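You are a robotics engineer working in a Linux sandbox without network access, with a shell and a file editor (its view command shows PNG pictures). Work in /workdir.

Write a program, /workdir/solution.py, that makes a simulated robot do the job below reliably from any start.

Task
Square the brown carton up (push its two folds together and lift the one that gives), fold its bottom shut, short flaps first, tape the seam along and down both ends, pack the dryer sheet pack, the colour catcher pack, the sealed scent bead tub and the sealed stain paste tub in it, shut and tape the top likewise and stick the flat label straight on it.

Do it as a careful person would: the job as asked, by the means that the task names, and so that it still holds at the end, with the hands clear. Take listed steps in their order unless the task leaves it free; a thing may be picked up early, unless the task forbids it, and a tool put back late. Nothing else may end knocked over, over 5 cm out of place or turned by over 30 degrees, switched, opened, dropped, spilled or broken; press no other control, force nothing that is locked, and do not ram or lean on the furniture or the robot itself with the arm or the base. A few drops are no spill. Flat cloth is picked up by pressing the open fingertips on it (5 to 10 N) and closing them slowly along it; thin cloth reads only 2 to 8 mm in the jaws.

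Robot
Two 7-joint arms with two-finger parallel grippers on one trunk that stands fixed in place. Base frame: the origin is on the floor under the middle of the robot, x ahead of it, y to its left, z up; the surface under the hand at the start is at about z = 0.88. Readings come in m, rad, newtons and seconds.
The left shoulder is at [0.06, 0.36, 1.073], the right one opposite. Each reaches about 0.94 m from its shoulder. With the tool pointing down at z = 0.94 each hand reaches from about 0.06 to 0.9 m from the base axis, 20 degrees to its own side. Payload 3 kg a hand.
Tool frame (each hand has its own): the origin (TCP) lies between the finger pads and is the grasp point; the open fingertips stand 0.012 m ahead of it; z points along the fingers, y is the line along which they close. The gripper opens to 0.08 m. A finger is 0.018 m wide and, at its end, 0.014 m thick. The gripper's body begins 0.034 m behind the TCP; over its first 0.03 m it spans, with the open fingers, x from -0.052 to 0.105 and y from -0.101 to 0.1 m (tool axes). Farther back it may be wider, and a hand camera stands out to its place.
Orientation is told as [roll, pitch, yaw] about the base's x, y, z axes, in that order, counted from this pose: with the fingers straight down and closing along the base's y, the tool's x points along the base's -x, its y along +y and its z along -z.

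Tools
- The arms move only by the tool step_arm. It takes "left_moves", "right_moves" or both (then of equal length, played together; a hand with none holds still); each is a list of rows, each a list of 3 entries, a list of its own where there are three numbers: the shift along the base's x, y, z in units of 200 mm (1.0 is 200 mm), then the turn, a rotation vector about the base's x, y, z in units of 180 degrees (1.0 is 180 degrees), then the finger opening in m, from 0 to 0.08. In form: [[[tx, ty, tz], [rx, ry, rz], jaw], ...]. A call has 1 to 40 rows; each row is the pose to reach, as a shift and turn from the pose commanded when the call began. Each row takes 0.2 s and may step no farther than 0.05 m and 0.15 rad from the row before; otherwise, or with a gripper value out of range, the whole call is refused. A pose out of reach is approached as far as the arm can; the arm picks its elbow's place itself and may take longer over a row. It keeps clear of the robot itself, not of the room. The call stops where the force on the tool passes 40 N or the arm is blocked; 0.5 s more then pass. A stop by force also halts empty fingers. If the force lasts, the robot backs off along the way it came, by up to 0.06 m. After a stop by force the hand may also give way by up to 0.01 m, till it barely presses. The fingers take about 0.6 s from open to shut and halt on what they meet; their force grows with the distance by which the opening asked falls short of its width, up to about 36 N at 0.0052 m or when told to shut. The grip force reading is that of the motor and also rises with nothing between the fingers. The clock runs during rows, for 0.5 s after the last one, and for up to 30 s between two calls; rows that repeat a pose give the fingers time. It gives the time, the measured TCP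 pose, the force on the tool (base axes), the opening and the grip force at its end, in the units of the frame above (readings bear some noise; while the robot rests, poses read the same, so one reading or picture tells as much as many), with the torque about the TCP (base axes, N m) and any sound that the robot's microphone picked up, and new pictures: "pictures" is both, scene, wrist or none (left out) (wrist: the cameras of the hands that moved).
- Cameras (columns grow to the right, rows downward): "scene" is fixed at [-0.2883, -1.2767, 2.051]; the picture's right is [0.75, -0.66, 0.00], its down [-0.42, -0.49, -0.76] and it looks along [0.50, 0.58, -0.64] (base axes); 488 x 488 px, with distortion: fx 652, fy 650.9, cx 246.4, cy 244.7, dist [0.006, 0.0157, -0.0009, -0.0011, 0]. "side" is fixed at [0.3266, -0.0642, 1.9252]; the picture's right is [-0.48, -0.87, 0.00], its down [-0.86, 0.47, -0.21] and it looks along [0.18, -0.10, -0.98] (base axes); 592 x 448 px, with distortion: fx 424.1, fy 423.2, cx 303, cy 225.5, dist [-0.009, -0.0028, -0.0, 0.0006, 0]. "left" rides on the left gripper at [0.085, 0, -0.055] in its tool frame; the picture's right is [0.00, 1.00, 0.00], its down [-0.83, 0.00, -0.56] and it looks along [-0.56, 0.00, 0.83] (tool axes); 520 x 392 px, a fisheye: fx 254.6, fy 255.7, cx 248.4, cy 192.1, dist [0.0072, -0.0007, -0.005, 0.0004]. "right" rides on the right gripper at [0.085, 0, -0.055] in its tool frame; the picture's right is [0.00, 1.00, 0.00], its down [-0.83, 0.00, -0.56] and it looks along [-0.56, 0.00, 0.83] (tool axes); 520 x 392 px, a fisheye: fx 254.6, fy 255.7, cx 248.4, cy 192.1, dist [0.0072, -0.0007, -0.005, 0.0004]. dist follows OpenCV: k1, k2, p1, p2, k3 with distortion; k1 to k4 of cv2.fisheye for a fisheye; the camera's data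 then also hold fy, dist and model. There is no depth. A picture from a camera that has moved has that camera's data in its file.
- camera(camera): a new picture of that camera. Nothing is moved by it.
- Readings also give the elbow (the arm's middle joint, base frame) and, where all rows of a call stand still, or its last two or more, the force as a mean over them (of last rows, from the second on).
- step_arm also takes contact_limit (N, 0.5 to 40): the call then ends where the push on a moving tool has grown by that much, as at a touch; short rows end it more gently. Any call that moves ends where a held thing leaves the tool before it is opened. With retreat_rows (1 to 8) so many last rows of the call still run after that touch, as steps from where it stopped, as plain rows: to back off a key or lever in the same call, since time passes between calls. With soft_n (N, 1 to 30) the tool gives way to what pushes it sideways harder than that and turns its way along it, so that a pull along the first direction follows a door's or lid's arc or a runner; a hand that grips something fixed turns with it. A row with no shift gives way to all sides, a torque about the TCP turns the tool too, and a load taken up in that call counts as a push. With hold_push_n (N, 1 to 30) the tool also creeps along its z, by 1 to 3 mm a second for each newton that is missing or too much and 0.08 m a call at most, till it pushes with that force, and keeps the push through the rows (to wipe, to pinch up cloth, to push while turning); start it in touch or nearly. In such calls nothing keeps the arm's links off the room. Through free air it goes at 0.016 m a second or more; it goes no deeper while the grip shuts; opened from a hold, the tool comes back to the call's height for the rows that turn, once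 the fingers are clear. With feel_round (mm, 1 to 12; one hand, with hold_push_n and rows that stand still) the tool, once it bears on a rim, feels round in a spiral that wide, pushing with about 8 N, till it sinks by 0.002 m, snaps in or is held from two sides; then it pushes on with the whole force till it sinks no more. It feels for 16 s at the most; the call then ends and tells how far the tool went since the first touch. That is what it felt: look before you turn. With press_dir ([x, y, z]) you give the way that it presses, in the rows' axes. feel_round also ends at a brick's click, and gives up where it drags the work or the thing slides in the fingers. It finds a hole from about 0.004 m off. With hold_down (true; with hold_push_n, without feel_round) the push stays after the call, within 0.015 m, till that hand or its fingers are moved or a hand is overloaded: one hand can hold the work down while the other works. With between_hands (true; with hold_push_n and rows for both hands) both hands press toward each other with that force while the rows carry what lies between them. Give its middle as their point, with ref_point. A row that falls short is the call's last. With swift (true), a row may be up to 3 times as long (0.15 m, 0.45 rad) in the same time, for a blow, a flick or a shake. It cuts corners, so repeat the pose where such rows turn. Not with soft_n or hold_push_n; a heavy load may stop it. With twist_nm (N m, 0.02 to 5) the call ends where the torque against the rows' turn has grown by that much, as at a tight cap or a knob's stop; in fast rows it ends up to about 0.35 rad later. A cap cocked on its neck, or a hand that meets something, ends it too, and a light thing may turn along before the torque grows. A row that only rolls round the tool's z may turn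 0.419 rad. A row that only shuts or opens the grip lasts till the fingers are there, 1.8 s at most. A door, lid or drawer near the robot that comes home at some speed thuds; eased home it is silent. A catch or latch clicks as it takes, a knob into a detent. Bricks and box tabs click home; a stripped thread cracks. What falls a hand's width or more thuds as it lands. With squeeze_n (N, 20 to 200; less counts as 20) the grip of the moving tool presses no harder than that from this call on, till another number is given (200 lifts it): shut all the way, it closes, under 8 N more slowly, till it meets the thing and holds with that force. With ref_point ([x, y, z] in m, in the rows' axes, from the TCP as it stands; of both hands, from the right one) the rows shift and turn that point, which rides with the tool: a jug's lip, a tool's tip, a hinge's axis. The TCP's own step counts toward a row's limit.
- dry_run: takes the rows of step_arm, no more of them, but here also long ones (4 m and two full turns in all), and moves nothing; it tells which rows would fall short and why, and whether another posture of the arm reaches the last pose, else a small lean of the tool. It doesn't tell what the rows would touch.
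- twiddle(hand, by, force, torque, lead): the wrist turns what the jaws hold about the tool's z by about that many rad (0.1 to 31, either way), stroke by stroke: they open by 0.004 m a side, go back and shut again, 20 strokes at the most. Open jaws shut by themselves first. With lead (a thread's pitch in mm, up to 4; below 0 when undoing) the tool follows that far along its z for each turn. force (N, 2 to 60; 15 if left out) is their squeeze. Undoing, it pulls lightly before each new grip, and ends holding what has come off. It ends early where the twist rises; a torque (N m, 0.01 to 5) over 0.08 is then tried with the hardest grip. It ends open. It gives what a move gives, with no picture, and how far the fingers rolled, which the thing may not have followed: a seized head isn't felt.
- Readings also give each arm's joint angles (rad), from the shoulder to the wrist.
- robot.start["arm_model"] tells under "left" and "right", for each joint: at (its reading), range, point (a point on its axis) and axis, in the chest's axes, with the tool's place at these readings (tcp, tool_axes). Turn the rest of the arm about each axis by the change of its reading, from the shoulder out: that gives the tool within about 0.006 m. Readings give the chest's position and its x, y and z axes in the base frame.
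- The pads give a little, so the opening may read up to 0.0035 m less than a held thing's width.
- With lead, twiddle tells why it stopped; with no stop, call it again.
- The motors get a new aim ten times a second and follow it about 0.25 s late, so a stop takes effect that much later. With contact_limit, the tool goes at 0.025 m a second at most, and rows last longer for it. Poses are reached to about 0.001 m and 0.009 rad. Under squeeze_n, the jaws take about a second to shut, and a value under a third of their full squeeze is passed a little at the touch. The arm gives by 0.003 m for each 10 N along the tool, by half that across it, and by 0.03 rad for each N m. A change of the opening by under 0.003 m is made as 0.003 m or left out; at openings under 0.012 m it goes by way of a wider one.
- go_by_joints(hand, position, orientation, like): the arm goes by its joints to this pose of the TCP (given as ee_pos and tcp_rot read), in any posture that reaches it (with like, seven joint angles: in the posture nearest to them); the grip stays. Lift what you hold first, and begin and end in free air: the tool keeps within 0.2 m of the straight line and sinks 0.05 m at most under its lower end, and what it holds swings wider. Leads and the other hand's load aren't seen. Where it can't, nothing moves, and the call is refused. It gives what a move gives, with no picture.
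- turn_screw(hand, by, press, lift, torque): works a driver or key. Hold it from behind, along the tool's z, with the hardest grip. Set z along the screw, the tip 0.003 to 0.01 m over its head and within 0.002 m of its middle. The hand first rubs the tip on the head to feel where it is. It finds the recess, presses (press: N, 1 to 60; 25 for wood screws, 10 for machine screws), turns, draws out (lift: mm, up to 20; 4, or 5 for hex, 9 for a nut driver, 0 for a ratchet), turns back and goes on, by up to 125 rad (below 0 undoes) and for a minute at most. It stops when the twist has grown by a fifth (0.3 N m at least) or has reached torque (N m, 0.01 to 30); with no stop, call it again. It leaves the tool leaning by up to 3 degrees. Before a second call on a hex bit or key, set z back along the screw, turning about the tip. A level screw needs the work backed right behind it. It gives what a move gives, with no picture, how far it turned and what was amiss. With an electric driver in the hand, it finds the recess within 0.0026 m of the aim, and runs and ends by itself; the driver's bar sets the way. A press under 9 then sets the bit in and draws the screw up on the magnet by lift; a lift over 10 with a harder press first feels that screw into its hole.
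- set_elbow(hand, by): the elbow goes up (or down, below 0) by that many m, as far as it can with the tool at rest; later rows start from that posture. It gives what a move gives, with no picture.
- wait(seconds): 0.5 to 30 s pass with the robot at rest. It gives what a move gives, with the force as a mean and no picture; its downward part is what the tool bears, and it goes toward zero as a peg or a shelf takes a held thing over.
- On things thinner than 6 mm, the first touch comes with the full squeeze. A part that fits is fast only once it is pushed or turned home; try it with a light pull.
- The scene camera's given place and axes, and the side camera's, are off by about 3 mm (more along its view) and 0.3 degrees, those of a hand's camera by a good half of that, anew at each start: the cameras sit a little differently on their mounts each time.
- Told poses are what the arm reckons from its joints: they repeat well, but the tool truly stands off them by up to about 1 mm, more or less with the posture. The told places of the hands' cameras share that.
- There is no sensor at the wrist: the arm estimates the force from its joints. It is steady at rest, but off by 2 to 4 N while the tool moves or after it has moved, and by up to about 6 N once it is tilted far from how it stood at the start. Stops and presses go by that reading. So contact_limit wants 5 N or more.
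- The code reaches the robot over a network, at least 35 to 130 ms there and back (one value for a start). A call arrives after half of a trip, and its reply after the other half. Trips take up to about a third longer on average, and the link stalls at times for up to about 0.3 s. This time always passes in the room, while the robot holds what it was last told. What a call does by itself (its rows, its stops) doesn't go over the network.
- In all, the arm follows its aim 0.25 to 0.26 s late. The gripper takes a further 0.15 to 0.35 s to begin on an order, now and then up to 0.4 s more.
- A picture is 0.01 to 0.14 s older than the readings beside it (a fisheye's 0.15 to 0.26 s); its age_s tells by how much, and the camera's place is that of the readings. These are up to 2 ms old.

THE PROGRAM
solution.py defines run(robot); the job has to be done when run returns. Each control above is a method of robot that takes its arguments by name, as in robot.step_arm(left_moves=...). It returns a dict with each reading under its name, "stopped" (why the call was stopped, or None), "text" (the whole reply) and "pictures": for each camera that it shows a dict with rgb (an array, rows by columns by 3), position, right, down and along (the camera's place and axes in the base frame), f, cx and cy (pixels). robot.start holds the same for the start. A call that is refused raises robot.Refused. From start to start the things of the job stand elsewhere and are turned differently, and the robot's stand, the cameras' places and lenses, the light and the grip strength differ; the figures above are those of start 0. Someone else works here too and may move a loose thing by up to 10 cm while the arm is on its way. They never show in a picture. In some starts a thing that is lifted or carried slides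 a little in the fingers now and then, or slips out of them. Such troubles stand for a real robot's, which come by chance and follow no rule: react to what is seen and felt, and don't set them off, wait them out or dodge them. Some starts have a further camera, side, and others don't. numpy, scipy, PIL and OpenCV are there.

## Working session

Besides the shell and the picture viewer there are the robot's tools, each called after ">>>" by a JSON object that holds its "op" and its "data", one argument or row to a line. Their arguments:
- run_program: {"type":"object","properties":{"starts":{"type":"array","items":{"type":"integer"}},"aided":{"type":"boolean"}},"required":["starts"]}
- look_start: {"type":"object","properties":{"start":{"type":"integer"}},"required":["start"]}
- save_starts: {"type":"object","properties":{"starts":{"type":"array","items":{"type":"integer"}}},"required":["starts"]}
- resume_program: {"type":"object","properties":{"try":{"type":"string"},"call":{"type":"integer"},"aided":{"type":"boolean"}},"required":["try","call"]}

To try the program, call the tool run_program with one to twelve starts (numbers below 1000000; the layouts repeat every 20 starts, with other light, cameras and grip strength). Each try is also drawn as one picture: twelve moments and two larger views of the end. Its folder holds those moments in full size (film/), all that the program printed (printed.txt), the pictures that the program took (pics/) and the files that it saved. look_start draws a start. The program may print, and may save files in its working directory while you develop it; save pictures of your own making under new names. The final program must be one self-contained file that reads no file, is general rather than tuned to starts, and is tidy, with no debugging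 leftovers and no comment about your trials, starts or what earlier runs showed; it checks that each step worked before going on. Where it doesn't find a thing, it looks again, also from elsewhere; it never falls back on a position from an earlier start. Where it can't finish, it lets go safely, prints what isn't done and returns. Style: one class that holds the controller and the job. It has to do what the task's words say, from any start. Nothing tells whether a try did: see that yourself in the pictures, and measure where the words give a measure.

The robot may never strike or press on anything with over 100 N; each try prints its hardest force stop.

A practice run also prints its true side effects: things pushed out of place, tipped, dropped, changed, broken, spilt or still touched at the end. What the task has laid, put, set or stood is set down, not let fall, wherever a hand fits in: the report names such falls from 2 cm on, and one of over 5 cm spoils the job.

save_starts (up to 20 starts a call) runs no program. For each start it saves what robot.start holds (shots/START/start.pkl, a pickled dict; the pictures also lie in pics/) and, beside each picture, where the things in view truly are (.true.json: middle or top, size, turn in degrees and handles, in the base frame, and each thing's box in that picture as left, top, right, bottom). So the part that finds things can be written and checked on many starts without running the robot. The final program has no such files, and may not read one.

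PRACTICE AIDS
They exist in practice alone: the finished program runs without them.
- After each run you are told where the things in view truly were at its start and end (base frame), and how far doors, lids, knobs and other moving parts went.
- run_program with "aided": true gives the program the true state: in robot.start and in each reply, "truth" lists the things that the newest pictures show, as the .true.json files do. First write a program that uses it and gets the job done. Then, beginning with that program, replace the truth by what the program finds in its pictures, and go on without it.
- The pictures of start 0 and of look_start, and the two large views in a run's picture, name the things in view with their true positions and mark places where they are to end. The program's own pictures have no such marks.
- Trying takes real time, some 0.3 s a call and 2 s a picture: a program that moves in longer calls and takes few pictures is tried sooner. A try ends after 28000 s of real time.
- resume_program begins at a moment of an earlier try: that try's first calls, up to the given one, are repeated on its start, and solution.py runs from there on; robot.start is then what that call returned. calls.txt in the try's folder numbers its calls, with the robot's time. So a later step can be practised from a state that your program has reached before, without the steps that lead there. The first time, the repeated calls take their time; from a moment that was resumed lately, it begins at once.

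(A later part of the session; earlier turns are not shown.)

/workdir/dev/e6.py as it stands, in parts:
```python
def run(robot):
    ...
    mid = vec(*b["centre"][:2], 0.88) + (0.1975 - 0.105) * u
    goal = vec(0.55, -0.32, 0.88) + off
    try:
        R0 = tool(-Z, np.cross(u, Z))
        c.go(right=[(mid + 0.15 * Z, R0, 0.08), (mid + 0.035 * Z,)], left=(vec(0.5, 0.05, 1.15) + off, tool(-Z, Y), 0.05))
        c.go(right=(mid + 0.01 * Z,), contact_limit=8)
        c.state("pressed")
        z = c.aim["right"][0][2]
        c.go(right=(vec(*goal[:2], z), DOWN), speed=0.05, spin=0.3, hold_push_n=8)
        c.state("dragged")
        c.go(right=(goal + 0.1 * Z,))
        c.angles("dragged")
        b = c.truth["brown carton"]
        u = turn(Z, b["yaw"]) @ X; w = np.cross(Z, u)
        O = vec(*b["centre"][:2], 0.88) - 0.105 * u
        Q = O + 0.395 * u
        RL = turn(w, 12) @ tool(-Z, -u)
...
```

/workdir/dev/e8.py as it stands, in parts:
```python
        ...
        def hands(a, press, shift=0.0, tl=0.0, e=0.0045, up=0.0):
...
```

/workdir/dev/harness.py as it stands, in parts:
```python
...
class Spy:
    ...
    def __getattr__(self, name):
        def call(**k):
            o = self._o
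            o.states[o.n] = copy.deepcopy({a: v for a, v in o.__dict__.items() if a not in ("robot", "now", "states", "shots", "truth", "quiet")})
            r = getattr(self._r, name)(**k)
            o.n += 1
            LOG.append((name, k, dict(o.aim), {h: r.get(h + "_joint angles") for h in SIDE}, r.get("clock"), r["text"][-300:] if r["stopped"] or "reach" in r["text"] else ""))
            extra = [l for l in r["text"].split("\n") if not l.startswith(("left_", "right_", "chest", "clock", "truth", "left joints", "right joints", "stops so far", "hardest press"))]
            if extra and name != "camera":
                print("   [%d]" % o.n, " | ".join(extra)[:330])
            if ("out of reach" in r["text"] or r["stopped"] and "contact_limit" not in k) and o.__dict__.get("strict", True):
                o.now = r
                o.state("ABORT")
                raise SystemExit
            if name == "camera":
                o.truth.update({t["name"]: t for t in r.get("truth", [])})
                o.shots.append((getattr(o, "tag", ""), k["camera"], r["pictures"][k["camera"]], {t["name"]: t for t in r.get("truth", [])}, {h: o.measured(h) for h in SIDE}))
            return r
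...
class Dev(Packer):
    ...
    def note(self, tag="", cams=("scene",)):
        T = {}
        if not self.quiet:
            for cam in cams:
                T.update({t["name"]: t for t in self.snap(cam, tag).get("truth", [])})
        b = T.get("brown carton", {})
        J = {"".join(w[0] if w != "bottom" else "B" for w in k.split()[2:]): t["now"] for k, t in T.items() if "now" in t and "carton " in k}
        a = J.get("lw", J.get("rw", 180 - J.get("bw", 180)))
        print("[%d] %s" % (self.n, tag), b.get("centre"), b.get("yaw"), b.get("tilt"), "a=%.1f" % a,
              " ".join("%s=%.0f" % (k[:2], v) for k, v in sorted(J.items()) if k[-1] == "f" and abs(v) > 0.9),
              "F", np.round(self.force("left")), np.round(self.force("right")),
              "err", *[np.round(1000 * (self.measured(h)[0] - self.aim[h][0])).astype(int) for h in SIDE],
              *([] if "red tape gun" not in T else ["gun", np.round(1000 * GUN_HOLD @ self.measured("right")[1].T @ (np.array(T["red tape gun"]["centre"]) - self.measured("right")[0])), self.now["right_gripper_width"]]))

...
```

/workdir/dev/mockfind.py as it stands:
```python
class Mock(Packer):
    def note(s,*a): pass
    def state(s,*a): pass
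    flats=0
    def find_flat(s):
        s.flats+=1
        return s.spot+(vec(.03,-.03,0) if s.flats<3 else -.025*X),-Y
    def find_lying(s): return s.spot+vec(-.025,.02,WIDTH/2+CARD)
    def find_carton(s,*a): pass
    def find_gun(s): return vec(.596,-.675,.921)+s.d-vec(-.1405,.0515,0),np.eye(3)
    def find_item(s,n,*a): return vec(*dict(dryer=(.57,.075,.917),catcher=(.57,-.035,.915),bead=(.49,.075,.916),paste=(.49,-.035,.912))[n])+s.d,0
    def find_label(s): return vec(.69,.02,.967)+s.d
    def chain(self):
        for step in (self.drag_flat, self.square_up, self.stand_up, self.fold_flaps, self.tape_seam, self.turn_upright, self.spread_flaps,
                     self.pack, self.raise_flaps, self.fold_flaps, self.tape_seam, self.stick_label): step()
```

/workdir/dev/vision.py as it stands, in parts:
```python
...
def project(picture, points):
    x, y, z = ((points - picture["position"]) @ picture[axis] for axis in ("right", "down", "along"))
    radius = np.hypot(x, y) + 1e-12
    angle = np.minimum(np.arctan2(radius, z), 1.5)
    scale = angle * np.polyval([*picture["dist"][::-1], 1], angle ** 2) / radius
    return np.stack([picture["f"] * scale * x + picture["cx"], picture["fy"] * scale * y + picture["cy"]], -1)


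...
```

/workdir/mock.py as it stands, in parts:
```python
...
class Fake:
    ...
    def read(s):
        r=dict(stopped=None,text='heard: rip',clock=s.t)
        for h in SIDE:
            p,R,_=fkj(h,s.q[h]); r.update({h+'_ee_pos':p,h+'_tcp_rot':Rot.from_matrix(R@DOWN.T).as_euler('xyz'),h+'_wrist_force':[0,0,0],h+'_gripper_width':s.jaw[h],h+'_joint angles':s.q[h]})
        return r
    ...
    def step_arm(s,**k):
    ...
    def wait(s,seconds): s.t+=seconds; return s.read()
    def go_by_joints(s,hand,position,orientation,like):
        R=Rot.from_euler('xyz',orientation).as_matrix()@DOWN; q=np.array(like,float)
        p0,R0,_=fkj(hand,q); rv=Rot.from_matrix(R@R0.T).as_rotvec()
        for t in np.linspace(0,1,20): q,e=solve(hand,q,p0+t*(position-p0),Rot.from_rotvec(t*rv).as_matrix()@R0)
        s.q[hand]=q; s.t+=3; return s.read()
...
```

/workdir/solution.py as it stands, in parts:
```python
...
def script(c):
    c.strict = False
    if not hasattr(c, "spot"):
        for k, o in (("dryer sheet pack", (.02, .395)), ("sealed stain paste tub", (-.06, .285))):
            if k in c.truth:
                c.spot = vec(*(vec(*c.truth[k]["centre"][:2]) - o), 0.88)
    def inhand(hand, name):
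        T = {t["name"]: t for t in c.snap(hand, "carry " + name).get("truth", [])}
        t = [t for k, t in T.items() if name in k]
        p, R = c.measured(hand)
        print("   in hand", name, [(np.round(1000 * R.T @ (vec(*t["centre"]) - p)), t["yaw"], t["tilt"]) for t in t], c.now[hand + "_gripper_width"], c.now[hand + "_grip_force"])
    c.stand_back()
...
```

View /workdir/v/m.png

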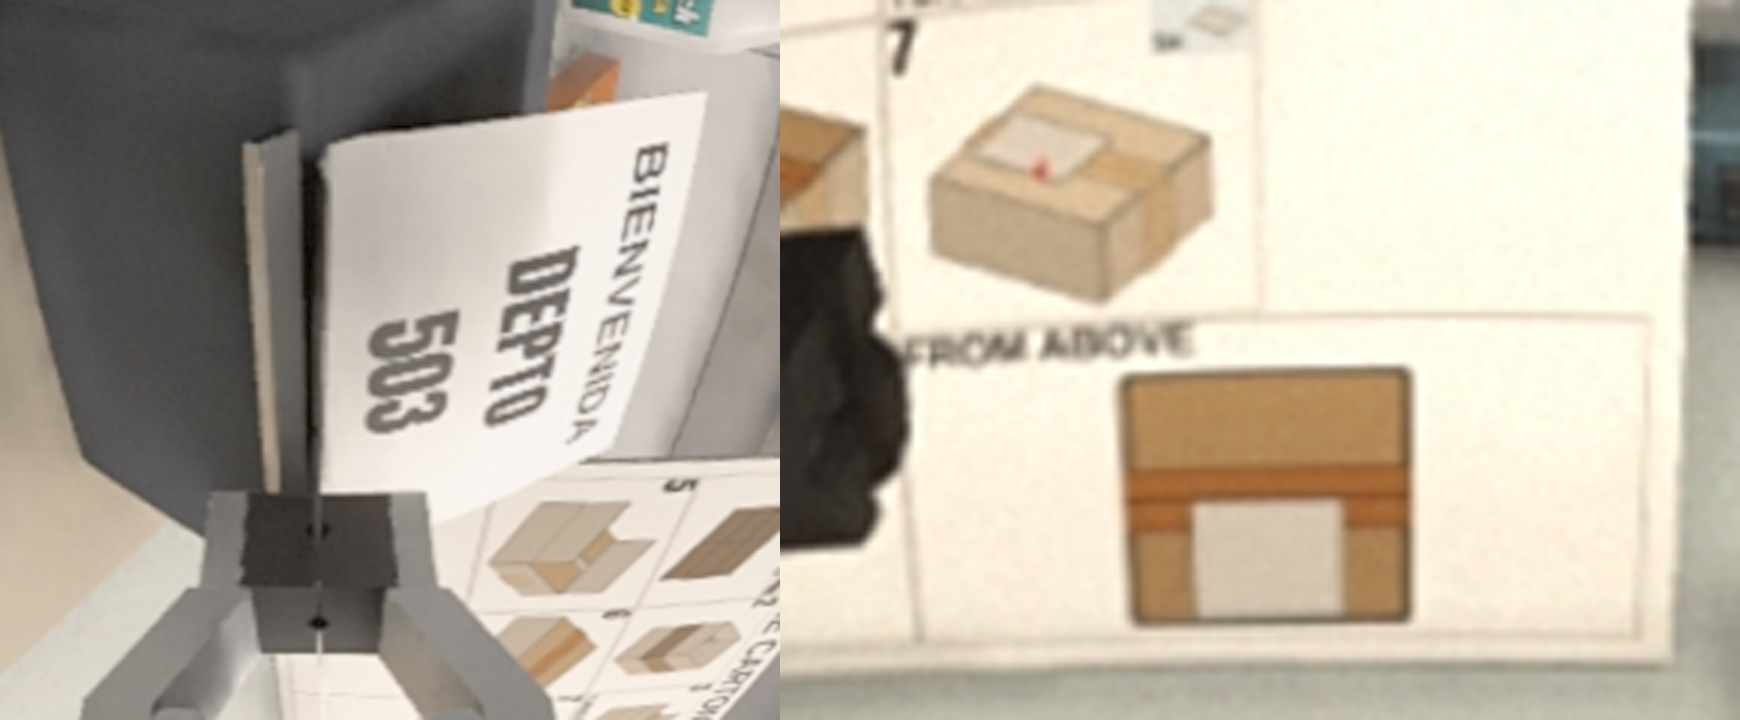

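```bash
cd /workdir; cp dev/job.py dev/job_064.py; cp dev/harness.py dev/harness_064.py; cat > dev/job.py <<'E'
"""Squares a flat carton up, shuts and tapes its bottom, packs it, shuts and tapes its top and labels it.

Things are found by fitting their outlines to the colours that the two hand cameras see.
Lengths are in metres and angles in degrees. A pose is (position, tool axes, jaw opening).
"""
import cv2
import numpy as np
from scipy.spatial.transform import Rotation as Rot

X, Y, Z = np.eye(3)
DOWN = np.diag([-1.0, 1.0, -1.0])
SIDE = {"left": 1.0, "right": -1.0}
BOTH = tuple(SIDE)

# A place and a posture for each arm in which all its joints have room.
HOME = {"left": ((0.48, 0.12, 1.26), (-1.05, -0.78, 0.84, 2.24, 1.57, 1.9, 1.3)),
        "right": ((0.48, -0.56, 1.26), (-0.3, 0.1, -0.55, 1.64, 0.88, 2.2, 0.92))}

# The points of the hand that bear on the card, in tool axes.
TIP_EDGE = np.array([-0.009, 0.0, 0.012])
HEEL = np.array([-0.052, 0.0, -0.055])

TABLE, BOARD_TOP, FEEDER_TOP, GUN_LEVEL = 0.88, 0.892, 0.967, 0.921
BOARD, FEEDER, LABEL = (0.34, 0.22), (0.118, 0.12), (0.114, 0.091)

# The carton's frame lies amid its walls, with y along the seam. Flaps are listed as far, left, near, right,
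# each with its angle inward from upright.
LENGTH, WIDTH, HEIGHT, CARD, FLAP, SHORT_HINGE = 0.21, 0.185, 0.091, 0.0035, 0.094, 0.041
FLAPS = {"open": (0, 0, 0, 0), "ajar": (50, 85, 50, 85), "shut": (90, 90, 90, 90), "spread": (0, -74, 0, -74)}

# The tape gun's frame lies at the place where its handle is held, with x toward the roller.
ROLLER = np.array([0.186, -0.034, 0.0])
HANDLE = 0.022

GOODS = {"stain paste tub": (0.053, 0.053, 0.04), "scent bead tub": (0.049, 0.049, 0.048),
         "colour catcher pack": (0.032, 0.07, 0.046), "dryer sheet pack": (0.036, 0.075, 0.05)}
SLOTS = dict(zip(GOODS, ((-0.037, -0.036), (-0.037, 0.038), (0.036, -0.03), (0.036, 0.03))))

# Hue, hue tolerance and least saturation, in the plane of log(red / green) and log(green / blue).
COLOURS = {"card": (58, 24, 0.245), "tape": (62, 16, 0.66), "red": (0, 22, 0.45),
           **dict(zip(GOODS, ((148, 25, 0.17), (-64, 25, 0.25), (48, 16, 0.62), (180, 16, 0.3))))}
GOOD_MATCH = 0.42


def vec(*values):
    return np.array(values, float)


def unit(v):
    return v / np.linalg.norm(v)


def cos(degrees):
    return np.cos(np.radians(degrees))


def sin(degrees):
    return np.sin(np.radians(degrees))


def turn(axis, degrees):
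    return Rot.from_rotvec(axis * np.radians(degrees)).as_matrix()


def tool(z, x):
    """Tool axes with the fingers along z and the camera toward x."""
    z = unit(z)
    x = unit(x - z * np.dot(x, z))
    return np.column_stack([x, np.cross(z, x), z])


def rectangle(middle, yaw, size):
    return middle + np.array([[1, -1], [1, 1], [-1, 1], [-1, -1]]) * size[:2] / 2 @ turn(Z, yaw).T[:2]


def disc(middle, diameter):
    angles = np.arange(0, 360, 15)
    return middle + diameter / 2 * np.column_stack([cos(angles), sin(angles), 0 * angles])


def strip(start, end, half):
    return np.array([start - half, start + half, end + half, end - half])


def skirt(top, height):
    ahead = np.roll(top, -1, 0)
    return np.stack([top, ahead, ahead - height * Z, top - height * Z], 1)


def block(middle, yaw, size):
    """The faces of a box, given by the middle of its top."""
    top = rectangle(middle, yaw, size)
    return np.array([top, top - size[2] * Z, *skirt(top, size[2])])


def carton_faces(shear, below, flaps):
    """The carton in its own frame, reaching `below` under its walls; the last four faces are the flaps."""
    walls, leaves = list(block(SHORT_HINGE * Z, 0, (WIDTH, LENGTH, SHORT_HINGE + HEIGHT / 2 + below))), []
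    for out, angle in zip((X, Y, -X, -Y), flaps):
        depth, span, top = (WIDTH, LENGTH, HEIGHT / 2) if out[0] else (LENGTH, WIDTH, SHORT_HINGE)
        hinge, side = (depth + CARD) / 2 * out + top * Z, np.cross(Z, out)
        walls.append(strip(hinge, hinge - (top + HEIGHT / 2 + below) * Z, span / 2 * side) + CARD / 2 * out)
        edge = hinge + FLAP * (cos(angle) * Z - sin(angle) * out)
        leaves.append(strip(hinge, edge, (span / 2 - 0.002) * side) + CARD / 2 * abs(sin(angle)) * Z)
    return np.array(walls + leaves) @ np.array([[cos(shear), sin(shear), 0], Y, Z])


def hand_boxes(jaw):
    """Fingertips, knuckles, body, heel and camera in tool axes: the middle of each one's front, and its size."""
    fingers = [(vec(0, side * (jaw + size[1]) / 2, front), size) for side in (1, -1)
               for front, size in ((0.012, (0.018, 0.014, 0.022)), (-0.01, (0.024, 0.027, 0.024)))]
    return fingers + [(vec(0, 0, -0.034), (0.06, 0.204, 0.06)), (vec(-0.026, 0, -0.034), (0.052, 0.042, 0.04)),
                      (vec(0.055, 0, -0.047), (0.1, 0.044, 0.04))]


def around(place, reach, step, yaws=(0,)):
    offsets = np.arange(-reach, reach + step / 2, step)
    return [place] + [place + vec(x, y, yaw) for x in offsets for y in offsets for yaw in yaws]


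def outlines(faces):
    faces = np.asarray(faces)[:, :, None]
    steps = np.linspace(0, 1, 10, endpoint=False)[:, None]
    return (faces + steps * (np.roll(faces, -1, 1) - faces)).reshape(len(faces), -1, 3)


def project(view, points):
    x, y, z = ((points - view["position"]) @ view[axis] for axis in ("right", "down", "along"))
    radius = np.hypot(x, y) + 1e-12
    angle = np.minimum(np.arctan2(radius, z), 1.5)
    scale = angle * np.polyval([*view["dist"][::-1], 1], angle ** 2) / radius
    return np.stack([view["f"] * scale * x + view["cx"], view["fy"] * scale * y + view["cy"]], -1)


def paint(view, layers):
    """Draws layers of (weight, faces), each over those before it."""
    canvas = np.zeros(view["rgb"].shape[:2], np.float32)
    for weight, faces in layers:
        for outline in np.round(16 * project(view, outlines(faces))).astype(np.int32):
            cv2.fillPoly(canvas, [outline], weight, shift=4)
    return canvas


def chroma(rgb):
    return -np.diff(np.log(rgb + 2.0), axis=-1)


def colour_cast(rgb):
    """The tint that the grey and white things of a picture share."""
    pixels = cv2.blur(rgb, (5, 5))[::4, ::4].reshape(-1, 3)
    tints, cast = chroma(pixels[(pixels.min(1) > 40) & (pixels.max(1) < 240)]), np.zeros(2)
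    for reach in (0.3, 0.15, 0.1, 0.1, 0.1):
        cast = np.median(tints[np.linalg.norm(tints - cast, axis=1) < reach], 0)
    return cast


def evidence(view, colour):
    """For each pixel, from 1 (it has that colour) through 0 (hidden or too dark to tell) to -1."""
    if colour.startswith("not "):
        return -evidence(view, colour[4:])
    smooth = cv2.GaussianBlur(view["rgb"].astype(np.float32), (0, 0), 0.6)
    light = smooth.max(2)
    if colour == "dark":
        seen = np.clip((1 - light / (cv2.GaussianBlur(light, (0, 0), 9) + 1)) / 0.2, -1, 1)
    else:
        hue, spread, least = COLOURS[colour]
        tints = chroma(smooth) - view["cast"]
        along, across = tints @ vec(cos(hue), sin(hue)), tints @ vec(-sin(hue), cos(hue))
        margin = np.minimum(along - least, along * sin(spread) / cos(spread) - np.abs(across))
        seen = np.clip(margin / 0.05, -1, 1) * np.clip((light - 12) / 20, 0, 1)
    return (cv2.GaussianBlur(seen, (0, 0), 1.5) * view["clear"]).astype(np.float32)


def fit(views, colour, shape, guesses, steps):
    """Finds the values with which shape(*values) covers the colour best, and how well its outline matches."""
    maps = [(view, evidence(view, colour)) for view in views]

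    def score(values):
        layers = shape(*values)
        return sum(np.vdot(paint(view, layers), seen) for view, seen in maps)

    best = vec(*max(guesses, key=score))
    top = score(best)
    moves = np.diag(steps)[np.nonzero(steps)]
    moves = np.vstack([moves, moves[0] + moves[1], moves[0] - moves[1]])
    for scale in 0.5 ** np.arange(6):
        before = None
        while top != before:
            before = top
            for move in scale * np.vstack([moves, -moves]):
                tried = score(best + move)
                if tried > top:
                    best, top = best + move, tried
    inside, outside, band = [], [], np.ones((13, 13), np.uint8)
    for view, seen in maps:
        drawn = (paint(view, shape(*best)) == 1).astype(np.uint8)
        inside.extend(seen[(drawn > cv2.erode(drawn, band)) & (seen != 0)])
        outside.extend(seen[(drawn < cv2.dilate(drawn, band)) & (seen != 0)])
    return best, (sum(inside) / (len(inside) + 30) - sum(outside) / (len(outside) + 30)) / 2


class Packer:
    """The controller and the job. A step that goes wrong raises RuntimeError."""

    GUN_HOLD = turn(Y, -16.5) @ DOWN

    def __init__(self, robot):
        self.robot = robot
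        self.now = robot.start
        self.aim = {hand: self.measured(hand) for hand in BOTH}
        self.jaw = {hand: 0.08 for hand in BOTH}
        self.cast, self.mount = {}, {}
        self.places = {}                            # x, y and yaw of each thing as last seen
        self.spot = vec(0.5, -0.22, TABLE + 0.06)   # the work place; until it is known, where to look first
        self.centre, self.yaw, self.flaps, self.below = None, 0.0, FLAPS["open"], FLAP
        self.way_back = None                        # the hand that carries a thing, and the poses that put it back

    # ---- moving

    def measured(self, hand):
        return (vec(*self.now[hand + "_ee_pos"]),
                Rot.from_euler("xyz", self.now[hand + "_tcp_rot"]).as_matrix() @ DOWN)

    def play(self, rows, **options):
        """Plays rows of poses. Returns False at a touch that contact_limit asked for; any other stop raises."""
        for first in range(0, len(next(iter(rows.values()))), 40):
            part = {hand: path[first:first + 40] for hand, path in rows.items()}
            moves = {}
            for hand, path in part.items():
                p0, R0 = self.aim[hand]
                moves[hand + "_moves"] = [[((p - p0) / 0.2).tolist(),
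                                           (Rot.from_matrix(R @ R0.T).as_rotvec() / np.pi).tolist(), float(jaw)]
                                          for p, R, jaw in path]
            self.now = self.robot.step_arm(**moves, **options)
            short, stopped = "out of reach" in self.now["text"], self.now["stopped"]
            for hand, path in part.items():
                p, R, self.jaw[hand] = path[-1]
                self.aim[hand] = self.measured(hand) if short or stopped or "hold_push_n" in options else (p, R)
            if stopped and "contact_limit" in options:
                return False
            if stopped:
                raise RuntimeError(stopped)
            if short and any(np.linalg.norm(path[-1][0] - self.aim[hand][0]) > 0.02 for hand, path in part.items()):
                raise RuntimeError("a pose is out of reach")
        return True

    def go(self, left=None, right=None, speed=0.2, spin=0.65, hold=0, **options):
        """Moves each hand straight to a pose or through a list of them; what a pose leaves out stays as it is."""
        ways = {}
        for hand, way in zip(BOTH, (left, right)):
            if way is not None:
                ways[hand] = [(*self.aim[hand], self.jaw[hand])]
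                for pose in [way] if isinstance(way, tuple) else way:
                    pose += (None,) * (3 - len(pose))
                    ways[hand].append(tuple(old if new is None else new for new, old in zip(pose, ways[hand][-1])))
        rows = {hand: [] for hand in ways}
        for k in range(1, max(map(len, ways.values()))):
            legs = {hand: (way[min(k - 1, len(way) - 1)], way[min(k, len(way) - 1)]) for hand, way in ways.items()}
            turns = {hand: Rot.from_matrix(b[1] @ a[1].T).as_rotvec() for hand, (a, b) in legs.items()}
            seconds = max(max(np.linalg.norm(b[0] - a[0]) / speed, np.linalg.norm(turns[hand]) / spin)
                          for hand, (a, b) in legs.items())
            count = max(1, int(np.ceil(seconds / 0.2 - 1e-6)))
            for hand, (a, b) in legs.items():
                rows[hand] += [(a[0] + t * (b[0] - a[0]), Rot.from_rotvec(t * turns[hand]).as_matrix() @ a[1], b[2])
                               for t in np.arange(1, count + 1) / count]
        return self.play({hand: path + path[-1:] * hold for hand, path in rows.items()}, **options)

    def move(self, hand, *poses, **options):
        return self.go(**{hand: list(poses)}, **options)

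    def both(self, pairs, **options):
        return self.go(*map(list, zip(*pairs)), **options)

    def swing(self, hand, p, R, like):
        self.now = self.robot.go_by_joints(hand=hand, position=p.tolist(), like=list(like),
                                           orientation=Rot.from_matrix(R @ DOWN.T).as_euler("xyz").tolist())
        self.aim[hand] = self.measured(hand)
        if self.now["stopped"]:
            raise RuntimeError(self.now["stopped"])

    def rest_pose(self, hand):
        """Clear of the work place, with the camera on it."""
        s = SIDE[hand]
        return self.spot + vec(-0.02, s * 0.26, 0.32), turn(X, s * 28) @ tool(-s * Y, Z), 0.08

    def stand_back(self):
        self.go(*map(self.rest_pose, BOTH))

    def relax(self):
        """Stands back by way of the home postures, so that the joints do not drift toward their limits."""
        for hand, (place, joints) in HOME.items():
            self.swing(hand, vec(*place), self.rest_pose(hand)[1], joints)
        self.stand_back()

    # ---- looking

    def calibrate(self, hand):
        """Measures a camera's colour cast and, by where it sees the finger pads, how it sits on its mount."""
        picture = self.robot.start["pictures"].get(hand) or self.robot.camera(camera=hand)["pictures"][hand]
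        (p, R), sight = self.measured(hand), turn(Y, -55)
        middle = self.now[hand + "_gripper_width"] / 2 + 0.0048
        pads = np.vstack([block(vec(0, side * middle, 0.011), 0, (0.016, 0.0097, 0.0162)) for side in (1, -1)])
        shift, match = fit([dict(picture, clear=1)], "dark", lambda *by: [(1, p + (pads - sight @ by) @ R.T)],
                           around(np.zeros(3), 0.002, 0.002), (0.002, 0.002, 0.004))
        self.mount[hand] = sight @ shift if match > 0.35 and np.linalg.norm(shift) < 0.01 else np.zeros(3)
        self.cast[hand] = colour_cast(picture["rgb"])

    def look(self, hands, screens=()):
        """New views; what lies behind the camera's own hand or behind a screen counts as hidden."""
        views = []
        for hand in hands:
            p, R = self.measured(hand)
            view = dict(self.robot.camera(camera=hand)["pictures"][hand], cast=self.cast[hand])
            view["position"] = view["position"] + R @ self.mount[hand]
            own = [block(middle, 0, size) for middle, size in hand_boxes(self.now[hand + "_gripper_width"])[:-1]]
            hidden = paint(view, [(1, p + np.vstack(own) @ R.T)] + [(1, [screen]) for screen in screens])
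            views.append(dict(view, clear=cv2.dilate(hidden, np.ones((7, 7))) == 0))
        return views

    def seek(self, name, hands, sighted):
        """Calls sighted() from where the hands are and then from elsewhere, until it says yes."""
        for shift in (None, vec(-0.03, 0, 0.06), vec(0, 0.05, 0.03), vec(0, -0.1, 0)):
            if shift is not None:
                self.go(**{hand: (self.aim[hand][0] + shift,) for hand in hands})
            if sighted():
                return
        raise RuntimeError(f"the {name} is not to be seen")

    def sight(self, name, views, reach=0.12):
        """Finds a thing within reach of its last place, and notes where it is."""
        colour, step, yaws = {"flat carton": ("card", 0.06, (0,)), "tape gun": ("red", 0.02, (0, -20, 20)),
                              "label": ("not dark", 0.008, (0,))}.get(name, (name, 0.02, (0, -45, 45, 90)))
        is_round = name in GOODS and GOODS[name][0] == GOODS[name][1]
        guesses = around(self.places[name], reach, step, (0,) if is_round else yaws)
        place, match = fit(views, colour, lambda *at: self.layers(name, *at), guesses,
                           (step / 3, step / 3, 0 if is_round else 5))
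        if match > GOOD_MATCH:
            self.places[name] = vec(*place[:2], (place[2] + 90) % 180 - 90)
        return match > GOOD_MATCH

    def find(self, name, *hands, reach=0.12):
        self.seek(name, hands, lambda: self.sight(name, self.look(hands, self.obstacles(name)), reach))
        return self.frame(name, *self.places[name])

    def frame(self, name, x, y, yaw):
        """The origin and axes of a thing at that place; the origin of goods is the middle of their top."""
        levels = {"flat carton": TABLE, "tape gun": GUN_LEVEL, "label": FEEDER_TOP}
        return vec(x, y, levels.get(name) or self.floor(x, y) + GOODS[name][2]), turn(Z, yaw)

    def layers(self, name, x, y, yaw):
        origin, axes = self.frame(name, x, y, yaw)
        if name == "flat carton":
            return [(1, [rectangle(origin + 2.5 * CARD * Z, yaw, (HEIGHT + 2 * FLAP - CARD, LENGTH + WIDTH - CARD))])]
        if name == "tape gun":
            return [(1, block(origin + axes @ vec(-0.042, 0, 0.0145), yaw, (0.128, 0.02, 0.0225))),
                    (1, [disc(origin + axes @ vec(0.082, 0.0265, 0.0245), 0.0705)])]
        if name == "label":
            return [(1, [rectangle(origin, yaw, LABEL)]), (0, [rectangle(origin, yaw, vec(*LABEL) - 0.02)])]
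        width, length, height = GOODS[name]
        top = disc(origin, width) if width == length else rectangle(origin, yaw, (width, length))
        return [(0.5, skirt(top, height)), (1, [top])]

    def sight_carton(self, states, hands):
        """Finds the standing carton; says whether its flaps are in one of those states."""
        def shape(x, y, yaw, shear, *flaps):
            return [(1, vec(x, y, level) + carton_faces(shear, self.below, flaps) @ turn(Z, yaw).T)]

        level = TABLE + self.below + HEIGHT / 2
        places = around(vec(*self.centre[:2], self.yaw), 0.04 * (len(hands) - 1), 0.04, (0, -20, 20))
        values, match = fit(self.look(hands), "card", shape,
                            [(*place, 0, *FLAPS[state]) for place in places for state in states],
                            (0.008, 0.008, 4) + ((2, 4, 4, 4, 4) if hands == BOTH else (0,) * 5))
        tolerance = vec(25, 45, 25, 45)
        if match < 0.5 or not any(np.all(np.abs(values[4:] - FLAPS[state]) < tolerance) for state in states):
            return False
        self.centre, self.yaw, self.flaps = vec(*values[:2], level), values[2], values[4:]
        return True

    def find_carton(self, *states):
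        self.seek(" or ".join(states) + " carton", BOTH, lambda: self.sight_carton(states, BOTH))

    def sight_lying(self):
        """Finds the carton on its side; says whether it is square."""
        def shape(x, y, yaw, shear):
            faces = carton_faces(shear, FLAP, FLAPS["open"]) @ (turn(Z, yaw) @ turn(Y, -90)).T
            return [(1, vec(x, y, TABLE + CARD + WIDTH / 2 * cos(shear)) + faces)]

        guesses = [(*place, 0) for place in around(vec(*self.spot[:2], 0), 0.1, 0.05)]
        (x, y, yaw, shear), match = fit(self.look(BOTH), "card", shape, guesses, (0.008, 0.008, 4, 4))
        self.centre = vec(x, y, TABLE + CARD + WIDTH / 2)
        return match > 0.5 and abs(shear) < 20 and abs(yaw) < 20

    # ---- picking and putting back

    def pick(self, hand, name, grasp, stages, squeeze):
        """Closes in on a thing stage by stage, looking anew at each, and grips it. Returns the pose of the grip.

        A grasp is the tool's place and axes in the thing's frame, and the width between the fingers.
        """
        offset, R, width = grasp

        def pose(back):
            origin, axes = self.frame(name, *self.places[name])
            return origin + axes @ (offset - back * R[:, 2]), axes @ R, min(0.08, width + 0.022)

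        for back in stages:
            self.move(hand, pose(back), speed=0.12)
            before = self.places[name]
            seen = self.sight(name, self.look([hand], self.obstacles(name)))
            if not seen or np.any(np.abs(self.places[name] - before) > (0.008, 0.008, 8)):
                raise RuntimeError(f"the {name} has moved")
        grip = pose(0)
        self.move(hand, grip, hold=1, contact_limit=9)
        if np.linalg.norm(self.measured(hand)[0] - grip[0]) > 0.005:
            raise RuntimeError(f"the fingers do not get round the {name}")
        self.move(hand, (None, None, 0.0), hold=2, squeeze_n=squeeze)
        if abs(self.now[hand + "_gripper_width"] - width + 0.001) > 0.004:
            raise RuntimeError(f"the {name} is not in the grip")
        self.way_back = hand, [(grip[0] + 0.2 * Z, grip[1]), grip]
        return grip

    def put_back(self):
        hand, (*way, (p, R, jaw)) = self.way_back
        self.move(hand, *way, (p + 0.02 * Z, R))
        self.move(hand, (p,), speed=0.025, hold=1)
        self.move(hand, (None, None, jaw), hold=1)
        self.way_back = None
        self.move(hand, (p + 0.2 * Z,))

    # ---- squaring the carton up

    def survey(self):
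        """Finds the work place, which is the free stretch of the table beside the label feeder."""
        self.stand_back()
        self.places["flat carton"] = vec(*self.spot[:2], 0)
        middle, _ = self.find("flat carton", *BOTH, reach=0.24)
        self.go(left=(middle + vec(-0.03, 0.36, 0.27), DOWN))
        self.places["label"] = vec(middle[0] + 0.12, middle[1] + 0.36, 0)
        label, _ = self.find("label", "left")
        self.spot = vec(label[0] - 0.14, label[1] - 0.34, TABLE)

    def drag_flat(self):
        """Drags the flat carton until its folds point at the two hands. Returns its middle."""
        goal = self.spot - 0.025 * X
        for _ in range(4):
            self.go((self.spot + vec(-0.05, 0.17, 0.28), DOWN, 0.08), (self.spot + vec(-0.05, -0.15, 0.28), DOWN, 0.08))
            middle, axes = self.find("flat carton", *BOTH)
            if np.linalg.norm(middle - goal) < 0.008 and abs(self.places["flat carton"][2]) < 1.5:
                return middle
            self.go(right=[(middle + 0.15 * Z, axes @ DOWN), (middle + 0.04 * Z,)])
            self.go(right=(middle + 0.01 * Z,), contact_limit=8)
            self.go(right=(vec(*goal[:2], self.aim["right"][0][2]), DOWN), speed=0.05, spin=0.3, hold_push_n=8)
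            self.go(right=(goal + 0.1 * Z,))
            self.aim["right"] = self.measured("right")
        raise RuntimeError("the flat carton does not come to the work place")

    @staticmethod
    def raised_fold(corner, angle):
        """The right fold, with the left one at `corner` and the walls opened by `angle`."""
        return corner + vec(0, -LENGTH - WIDTH * cos(angle), CARD + WIDTH * sin(angle))

    @staticmethod
    def stop_pose(corner, angle):
        """The left hand as a stop for the left fold, leaning away as the wall rises."""
        tilt = np.interp(angle, (36, 50, 60), (-8, 20, 24))
        R = turn(X, -tilt) @ tool(-Z, Y)
        height = 0.002 + 0.012 * cos(tilt) + 0.009 * abs(sin(tilt))

        def wall(z):
            return CARD * sin(angle) - max(0.0, z - CARD * (1 + cos(angle))) * cos(angle) / sin(angle)

        stop = max(wall(height + p[2]) - p[1] for p in (R @ TIP_EDGE, R @ vec(-0.009, 0, 0.007), R @ HEEL))
        return corner + vec(0, stop, height), R, 0.05

    def push_pose(self, corner, angle):
        """The right hand's upright fingers pushing the right fold and lifting it."""
        R = turn(X, -2) @ tool(-Z, Y)
        edge = self.raised_fold(corner, angle) - CARD * vec(0, sin(angle), cos(angle))
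        return edge - np.interp(angle, (14, 36), (0.0045, 0.008)) * Z - R @ vec(0.009, 0, 0.012), R, 0.05

    def fork_pose(self, corner, angle):
        """The right hand's open jaws astride the right fold."""
        pitch = np.interp(angle, (10, 60, 90), (74, 72, 68))
        R = turn(X, 90 - pitch) @ DOWN
        held = min(angle, 90)
        below = 0.05 * cos(pitch) - CARD * (1 + cos(held))
        inward = 0.05 * sin(pitch) - CARD * sin(held) + below * cos(max(held, pitch)) / sin(max(held, pitch))
        hover = np.interp(angle, (30, 75, 95), (0.002, 0.001, -0.005))
        jaw = np.interp(angle, (90, 130), (0.05, 0.08))
        return self.raised_fold(corner, angle) + vec(0, inward, CARD + hover) - R @ vec(0, jaw / 2, 0.012), R, jaw

    def square_up(self):
        """Pushes the folds together and lifts the right one, on past square, so that the card springs back to it."""
        fold = self.drag_flat() + (LENGTH + WIDTH) / 2 * Y
        push, fork = self.push_pose, self.fork_pose

        def poses(lifter, angle, press=None, up=0.0):
            corner = fold + vec(0, -np.interp(angle, (7, 14, 20, 36, 45), (0, 0.006, 0.025, 0.12, 0.14)), up)
            if press is None:
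                press = np.interp(angle, (7, 14, 20, 40, 80), (0.021, 0.019, 0.01, 0.005, 0.003))
            return self.stop_pose(corner - press / 2 * Y, angle), lifter(corner + press / 2 * Y, angle)

        self.both([poses(push, 2, -0.016, 0.12), poses(push, 2, -0.016, 0.02)])
        self.both([poses(push, 2, -0.016), poses(push, 2), poses(push, 7), poses(push, 14)], speed=0.03)
        self.both([poses(push, angle) for angle in (20, 28, 36)], speed=0.06, hold=5)
        self.both([poses(push, *at) for at in ((28, 0.003), (20, 0.002), (14, 0.001), (8, 0), (6, -0.016))], speed=0.06)
        self.go(right=[poses(push, 6, -0.016, 0.07)[1], poses(fork, 5, -0.016, 0.07)[1], poses(fork, 5, -0.016, 0.02)[1]])
        self.both([poses(fork, *at) for at in ((5, -0.016), (5, 0.005), (10, 0.012), (14, 0.012))], speed=0.03)
        for angles in ((20, 28, 36, 40), (45, 50, 60, 70), (80, 90, 95, 100)):
            self.both([poses(fork, angle) for angle in angles], speed=0.06)
        p, rest = self.aim["left"][0], self.rest_pose("left")
        self.go(left=[(p + vec(0, 0.012, 0.03),), (p + vec(0, 0.05, 0.2),), (rest[0], DOWN), rest])
        self.go(right=[poses(fork, angle)[1] for angle in range(105, 131, 5)], speed=0.06)
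        self.now = self.robot.wait(seconds=25)
        self.go(right=[poses(fork, angle)[1] for angle in range(125, 89, -5)], speed=0.06)
        self.go(right=poses(fork, 90, -0.02, 0.025)[1], speed=0.04)
        wall = fold + vec(0, -0.14 - LENGTH - CARD, 0.09)
        self.go(right=[(wall + vec(0, -0.06, 0.14), DOWN), (wall + vec(0, -0.055, 0.07), turn(X, -25) @ tool(Y, Z), 0.06)])
        self.go(right=[(wall - 0.045 * Y,), (wall + 0.055 * Y,), (wall + 0.02 * Y,)], speed=0.06)
        self.stand_back()
        self.seek("squared carton", BOTH, self.sight_lying)

    # ---- turning and shifting the carton

    def within_reach(self):
        return self.spot - np.clip(self.spot[0] - 0.53, 0.0, 0.035) * X

    @staticmethod
    def squeeze_poses(axis, roll, tilt, gap):
        """The left fingertip as a pivot on one end wall, and the right one's two as the drive on the other."""
        pivot = turn(Z, 12) @ turn(X, 30) @ tool(-Y, Z)
        drive = turn(Y, roll) @ turn(X, -tilt) @ tool(Y, Z)
        half = (LENGTH / 2 + CARD + gap) * Y
        return ((axis + half - pivot @ vec(0.009, 0.014, 0.012), pivot, 0.0),
                (axis - half - 0.009 * abs(sin(tilt)) * Y - drive @ vec(0, 0, 0.012), drive, 0.07))

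    def roll_over(self, middle, half, grip, goal, rolls, tilts, lift):
        """Lifts the carton between the hands, rolls it about y and sets it down at the goal.

        `half` is its half size in x and z and `grip` the place of the hands from its middle, both before the roll.
        """
        def squeeze(share, gap, up):
            angle = share * (rolls[1] - rolls[0])
            at = middle + share * (goal - middle)
            at[2] = TABLE + up + half[0] * abs(sin(angle)) + half[1] * abs(cos(angle))
            return self.squeeze_poses(at + turn(Y, angle) @ grip, rolls[0] + angle, np.interp(share, (0, 1), tilts), gap)

        self.go(right=(vec(middle[0] - 0.02, middle[1] - 0.2, TABLE + 0.3), DOWN))
        self.both([squeeze(0, 0.04, 0.12), squeeze(0, 0.025, 0.06)])
        self.both([squeeze(0, 0.02, 0)], speed=0.08)
        self.both([squeeze(0, -0.005, 0)], speed=0.03, hold=2)
        self.both([squeeze(0, -0.005, lift)], speed=0.04)
        self.both([squeeze(share, -0.005, lift) for share in np.linspace(0, 1, 19)[1:]], speed=0.12, spin=0.5)
        self.both([squeeze(1, -0.005, 0), squeeze(1, 0.01, 0)], speed=0.03)
        self.both([squeeze(1, 0.03, 0.03), squeeze(1, 0.05, 0.15)])
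        self.centre, self.yaw = goal, 0.0
        self.stand_back()
        self.relax()

    def stand_up(self):
        """Stands the carton on its top flaps, so that its bottom is up."""
        self.seek("squared carton", BOTH, self.sight_lying)
        self.roll_over(self.centre, (HEIGHT / 2 + FLAP, WIDTH / 2 + CARD), 0.028 * Z, self.within_reach(),
                       rolls=(-90, 0), tilts=(0, 0), lift=0.012)
        self.find_carton("open")

    def turn_upright(self):
        self.below = FLAP
        self.find_carton("shut")
        half = (HEIGHT + FLAP + CARD / 2) / 2
        middle = vec(*self.centre[:2], TABLE + half)
        self.roll_over(middle, (WIDTH / 2 + CARD, half), self.centre - middle - 0.024 * Z, self.within_reach(),
                       rolls=(-180, 0), tilts=(-10, 14), lift=0.03)
        self.below = CARD / 2
        self.find_carton("open")

    def slide(self, goal, yaw):
        """Presses on the lid and slides the carton to a place and a yaw, in small circles that ease the turning."""
        def pose(centre, heading, up):
            return centre + (HEIGHT / 2 + CARD / 2 + 0.012 + up) * Z, turn(Z, heading) @ tool(-Z, -Y), 0.08

        above = self.spot + vec(0, -0.13, 0.32), DOWN
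        self.find_carton("ajar", "shut")
        for _ in range(3):
            shift, by = vec(*(goal - self.centre)[:2], 0), yaw - self.yaw
            rounds = max(1, round(abs(by) / 20))
            self.go(right=[above, pose(self.centre, self.yaw, 0.08)])
            self.go(right=pose(self.centre, self.yaw, 0.006), speed=0.05)
            self.go(right=pose(self.centre, self.yaw, -0.005), speed=0.012)
            self.go(right=[pose(self.centre + t * shift + 0.015 * (turn(Z, 360 * rounds * t) @ Y - Y), self.yaw + t * by, -0.005)
                           for t in np.linspace(0, 1, 10 * rounds + 1)[1:]], speed=0.1)
            self.go(right=pose(self.centre + shift, yaw, 0.08), speed=0.06)
            self.go(right=[above, self.rest_pose("right")])
            self.centre += shift
            self.yaw = yaw = (yaw + 90) % 180 - 90
            self.relax()
            self.find_carton("ajar", "shut")
            if np.linalg.norm((goal - self.centre)[:2]) < 0.02 and abs(yaw - self.yaw) < 7:
                return
        raise RuntimeError("the carton does not follow the hand")

    # ---- folding

    def at_carton(self, p, R, jaw=0.08):
        return self.centre + turn(Z, self.yaw) @ p, turn(Z, self.yaw) @ R, jaw

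    def short_pose(self, hand, angle, away=0.0, jaw=0.08, up=0.0):
        """The lower finger on a short flap, with the near long flap between the jaws."""
        s, lever = SIDE[hand], 0.032
        point = vec(-0.034, s * (LENGTH / 2 + CARD / 2 - lever * sin(angle) + CARD / 2 * cos(angle) + away),
                    SHORT_HINGE + lever * cos(angle) + CARD / 2 * sin(angle) + up)
        R = turn(Y, 35) @ turn(X, s * 18 * angle / 92) @ tool(-s * Y, Z)
        return self.at_carton(point - R @ (TIP_EDGE - s * (jaw / 2 + 0.014) * Y), R, jaw)

    def far_pose(self, angle, up=0.0):
        """The right hand's fingertips on the far long flap."""
        lever = 0.072
        point = vec(WIDTH / 2 + CARD / 2 - lever * sin(angle) + CARD / 2 * cos(angle), -0.02,
                    HEIGHT / 2 + lever * cos(angle) + CARD / 2 * sin(angle) + up)
        R = turn(Y, np.interp(angle, (10, 80), (-10, 25))) @ DOWN
        return self.at_carton(point - R @ vec(0.009, 0, 0.012) + 0.018 * max(0.0, sin(angle - 65)) * Z, R)

    def near_pose(self, angle, up=0.0, out=0.0):
        """The left hand's finger on the near long flap."""
        lever, jaw = 0.076, 0.035
        point = vec(-(WIDTH / 2 + CARD / 2 - lever * sin(angle) + CARD / 2 * cos(angle)), LENGTH / 2 - 0.02 + out,
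                    HEIGHT / 2 + lever * cos(angle) + CARD / 2 * sin(angle) + up)
        R = turn(X, 25) @ tool(-Y, Z)
        return self.at_carton(point - R @ TIP_EDGE + jaw / 2 * X, R, jaw)

    def fold_flaps(self):
        """Folds both short flaps, then the long ones over them, which spring back to ajar and keep them down."""
        short = self.short_pose
        self.find_carton("open")
        self.both([[short(hand, 0, away, up=up) for hand in BOTH] for away, up in ((0.06, 0.08), (0.03, 0))])
        self.both([[short(hand, angle) for hand in BOTH] for angle in (0, 15, 30, 45, 60, 70, 80, 90, 95)], speed=0.03)
        self.both([[short(hand, 95, jaw=jaw) for hand in BOTH] for jaw in np.linspace(0.076, 0.04, 10)])
        self.go(right=[short("right", 95, away, 0.04, 0.005) for away in (0, 0.06)], speed=0.05)
        self.go(right=[(self.aim["right"][0] + vec(0, -0.01, 0.15),), self.far_pose(-10, 0.06), self.far_pose(-10)])
        self.go(right=[self.far_pose(angle) for angle in (*range(0, 90, 10), 92)], speed=0.05)
        self.go(left=[short("left", 95, away, 0.06, 0.005) for away in (0, 0.06)], speed=0.05)
        self.go(left=[self.near_pose(10, out=0.05), self.near_pose(10)])
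        self.go(left=[self.near_pose(angle) for angle in (*range(20, 91, 10), 94)], speed=0.05)
        self.go(self.near_pose(90, 0.08), self.far_pose(90, 0.08), speed=0.1)
        self.stand_back()
        self.find_carton("ajar", "shut")

    def spread_pose(self, hand, angle, lever=0.07, up=0.0, under=False):
        """The fingertips on or under a short flap that leans outward by `angle`."""
        s = SIDE[hand]
        R = turn(X, s * 52) @ tool(-s * Y, Z)
        point = vec(0, s * (LENGTH / 2 + lever * sin(angle)), SHORT_HINGE + lever * cos(angle) + up)
        return self.at_carton(point - R @ (TIP_EDGE + under * (0.018 + CARD) * X), R)

    def spread_flaps(self):
        """Bends the short top flaps outward, so that a hand has room to set the goods down inside."""
        def poses(angles, **options):
            return [[self.spread_pose(hand, angle, **options) for hand in BOTH] for angle in angles]

        self.find_carton("open")
        self.both(poses([-25], up=0.06) + poses([-25]))
        self.both(poses((-10, 0, 15, 30, 45, *range(60, 121, 10))), speed=0.05)
        self.now = self.robot.wait(seconds=10)
        self.both(poses((100, 80, 60, 40)), speed=0.08)
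        self.both(poses([40], up=0.08))
        self.stand_back()
        self.find_carton("spread")

    def raise_flaps(self):
        def poses(angles, lever=0.072, up=0.0):
            return [[self.spread_pose(hand, angle, lever, up, under=True) for hand in BOTH] for angle in angles]

        self.find_carton("spread")
        self.both(poses([90], 0.105, 0.17) + poses([90], 0.105))
        self.both(poses((*range(90, 29, -10), 15, 0, -10, -18)), speed=0.04)
        self.now = self.robot.wait(seconds=5)
        self.both(poses((0, 20, 40)), speed=0.06)
        self.both(poses([40], up=0.1))
        self.stand_back()
        self.relax()
        self.find_carton("open")

    # ---- taping

    def on_lid(self, across, along, up):
        return self.centre + turn(Z, self.yaw) @ vec(across, along, HEIGHT / 2 + CARD / 2 + up)

    def gun_pose(self, along, up, lean):
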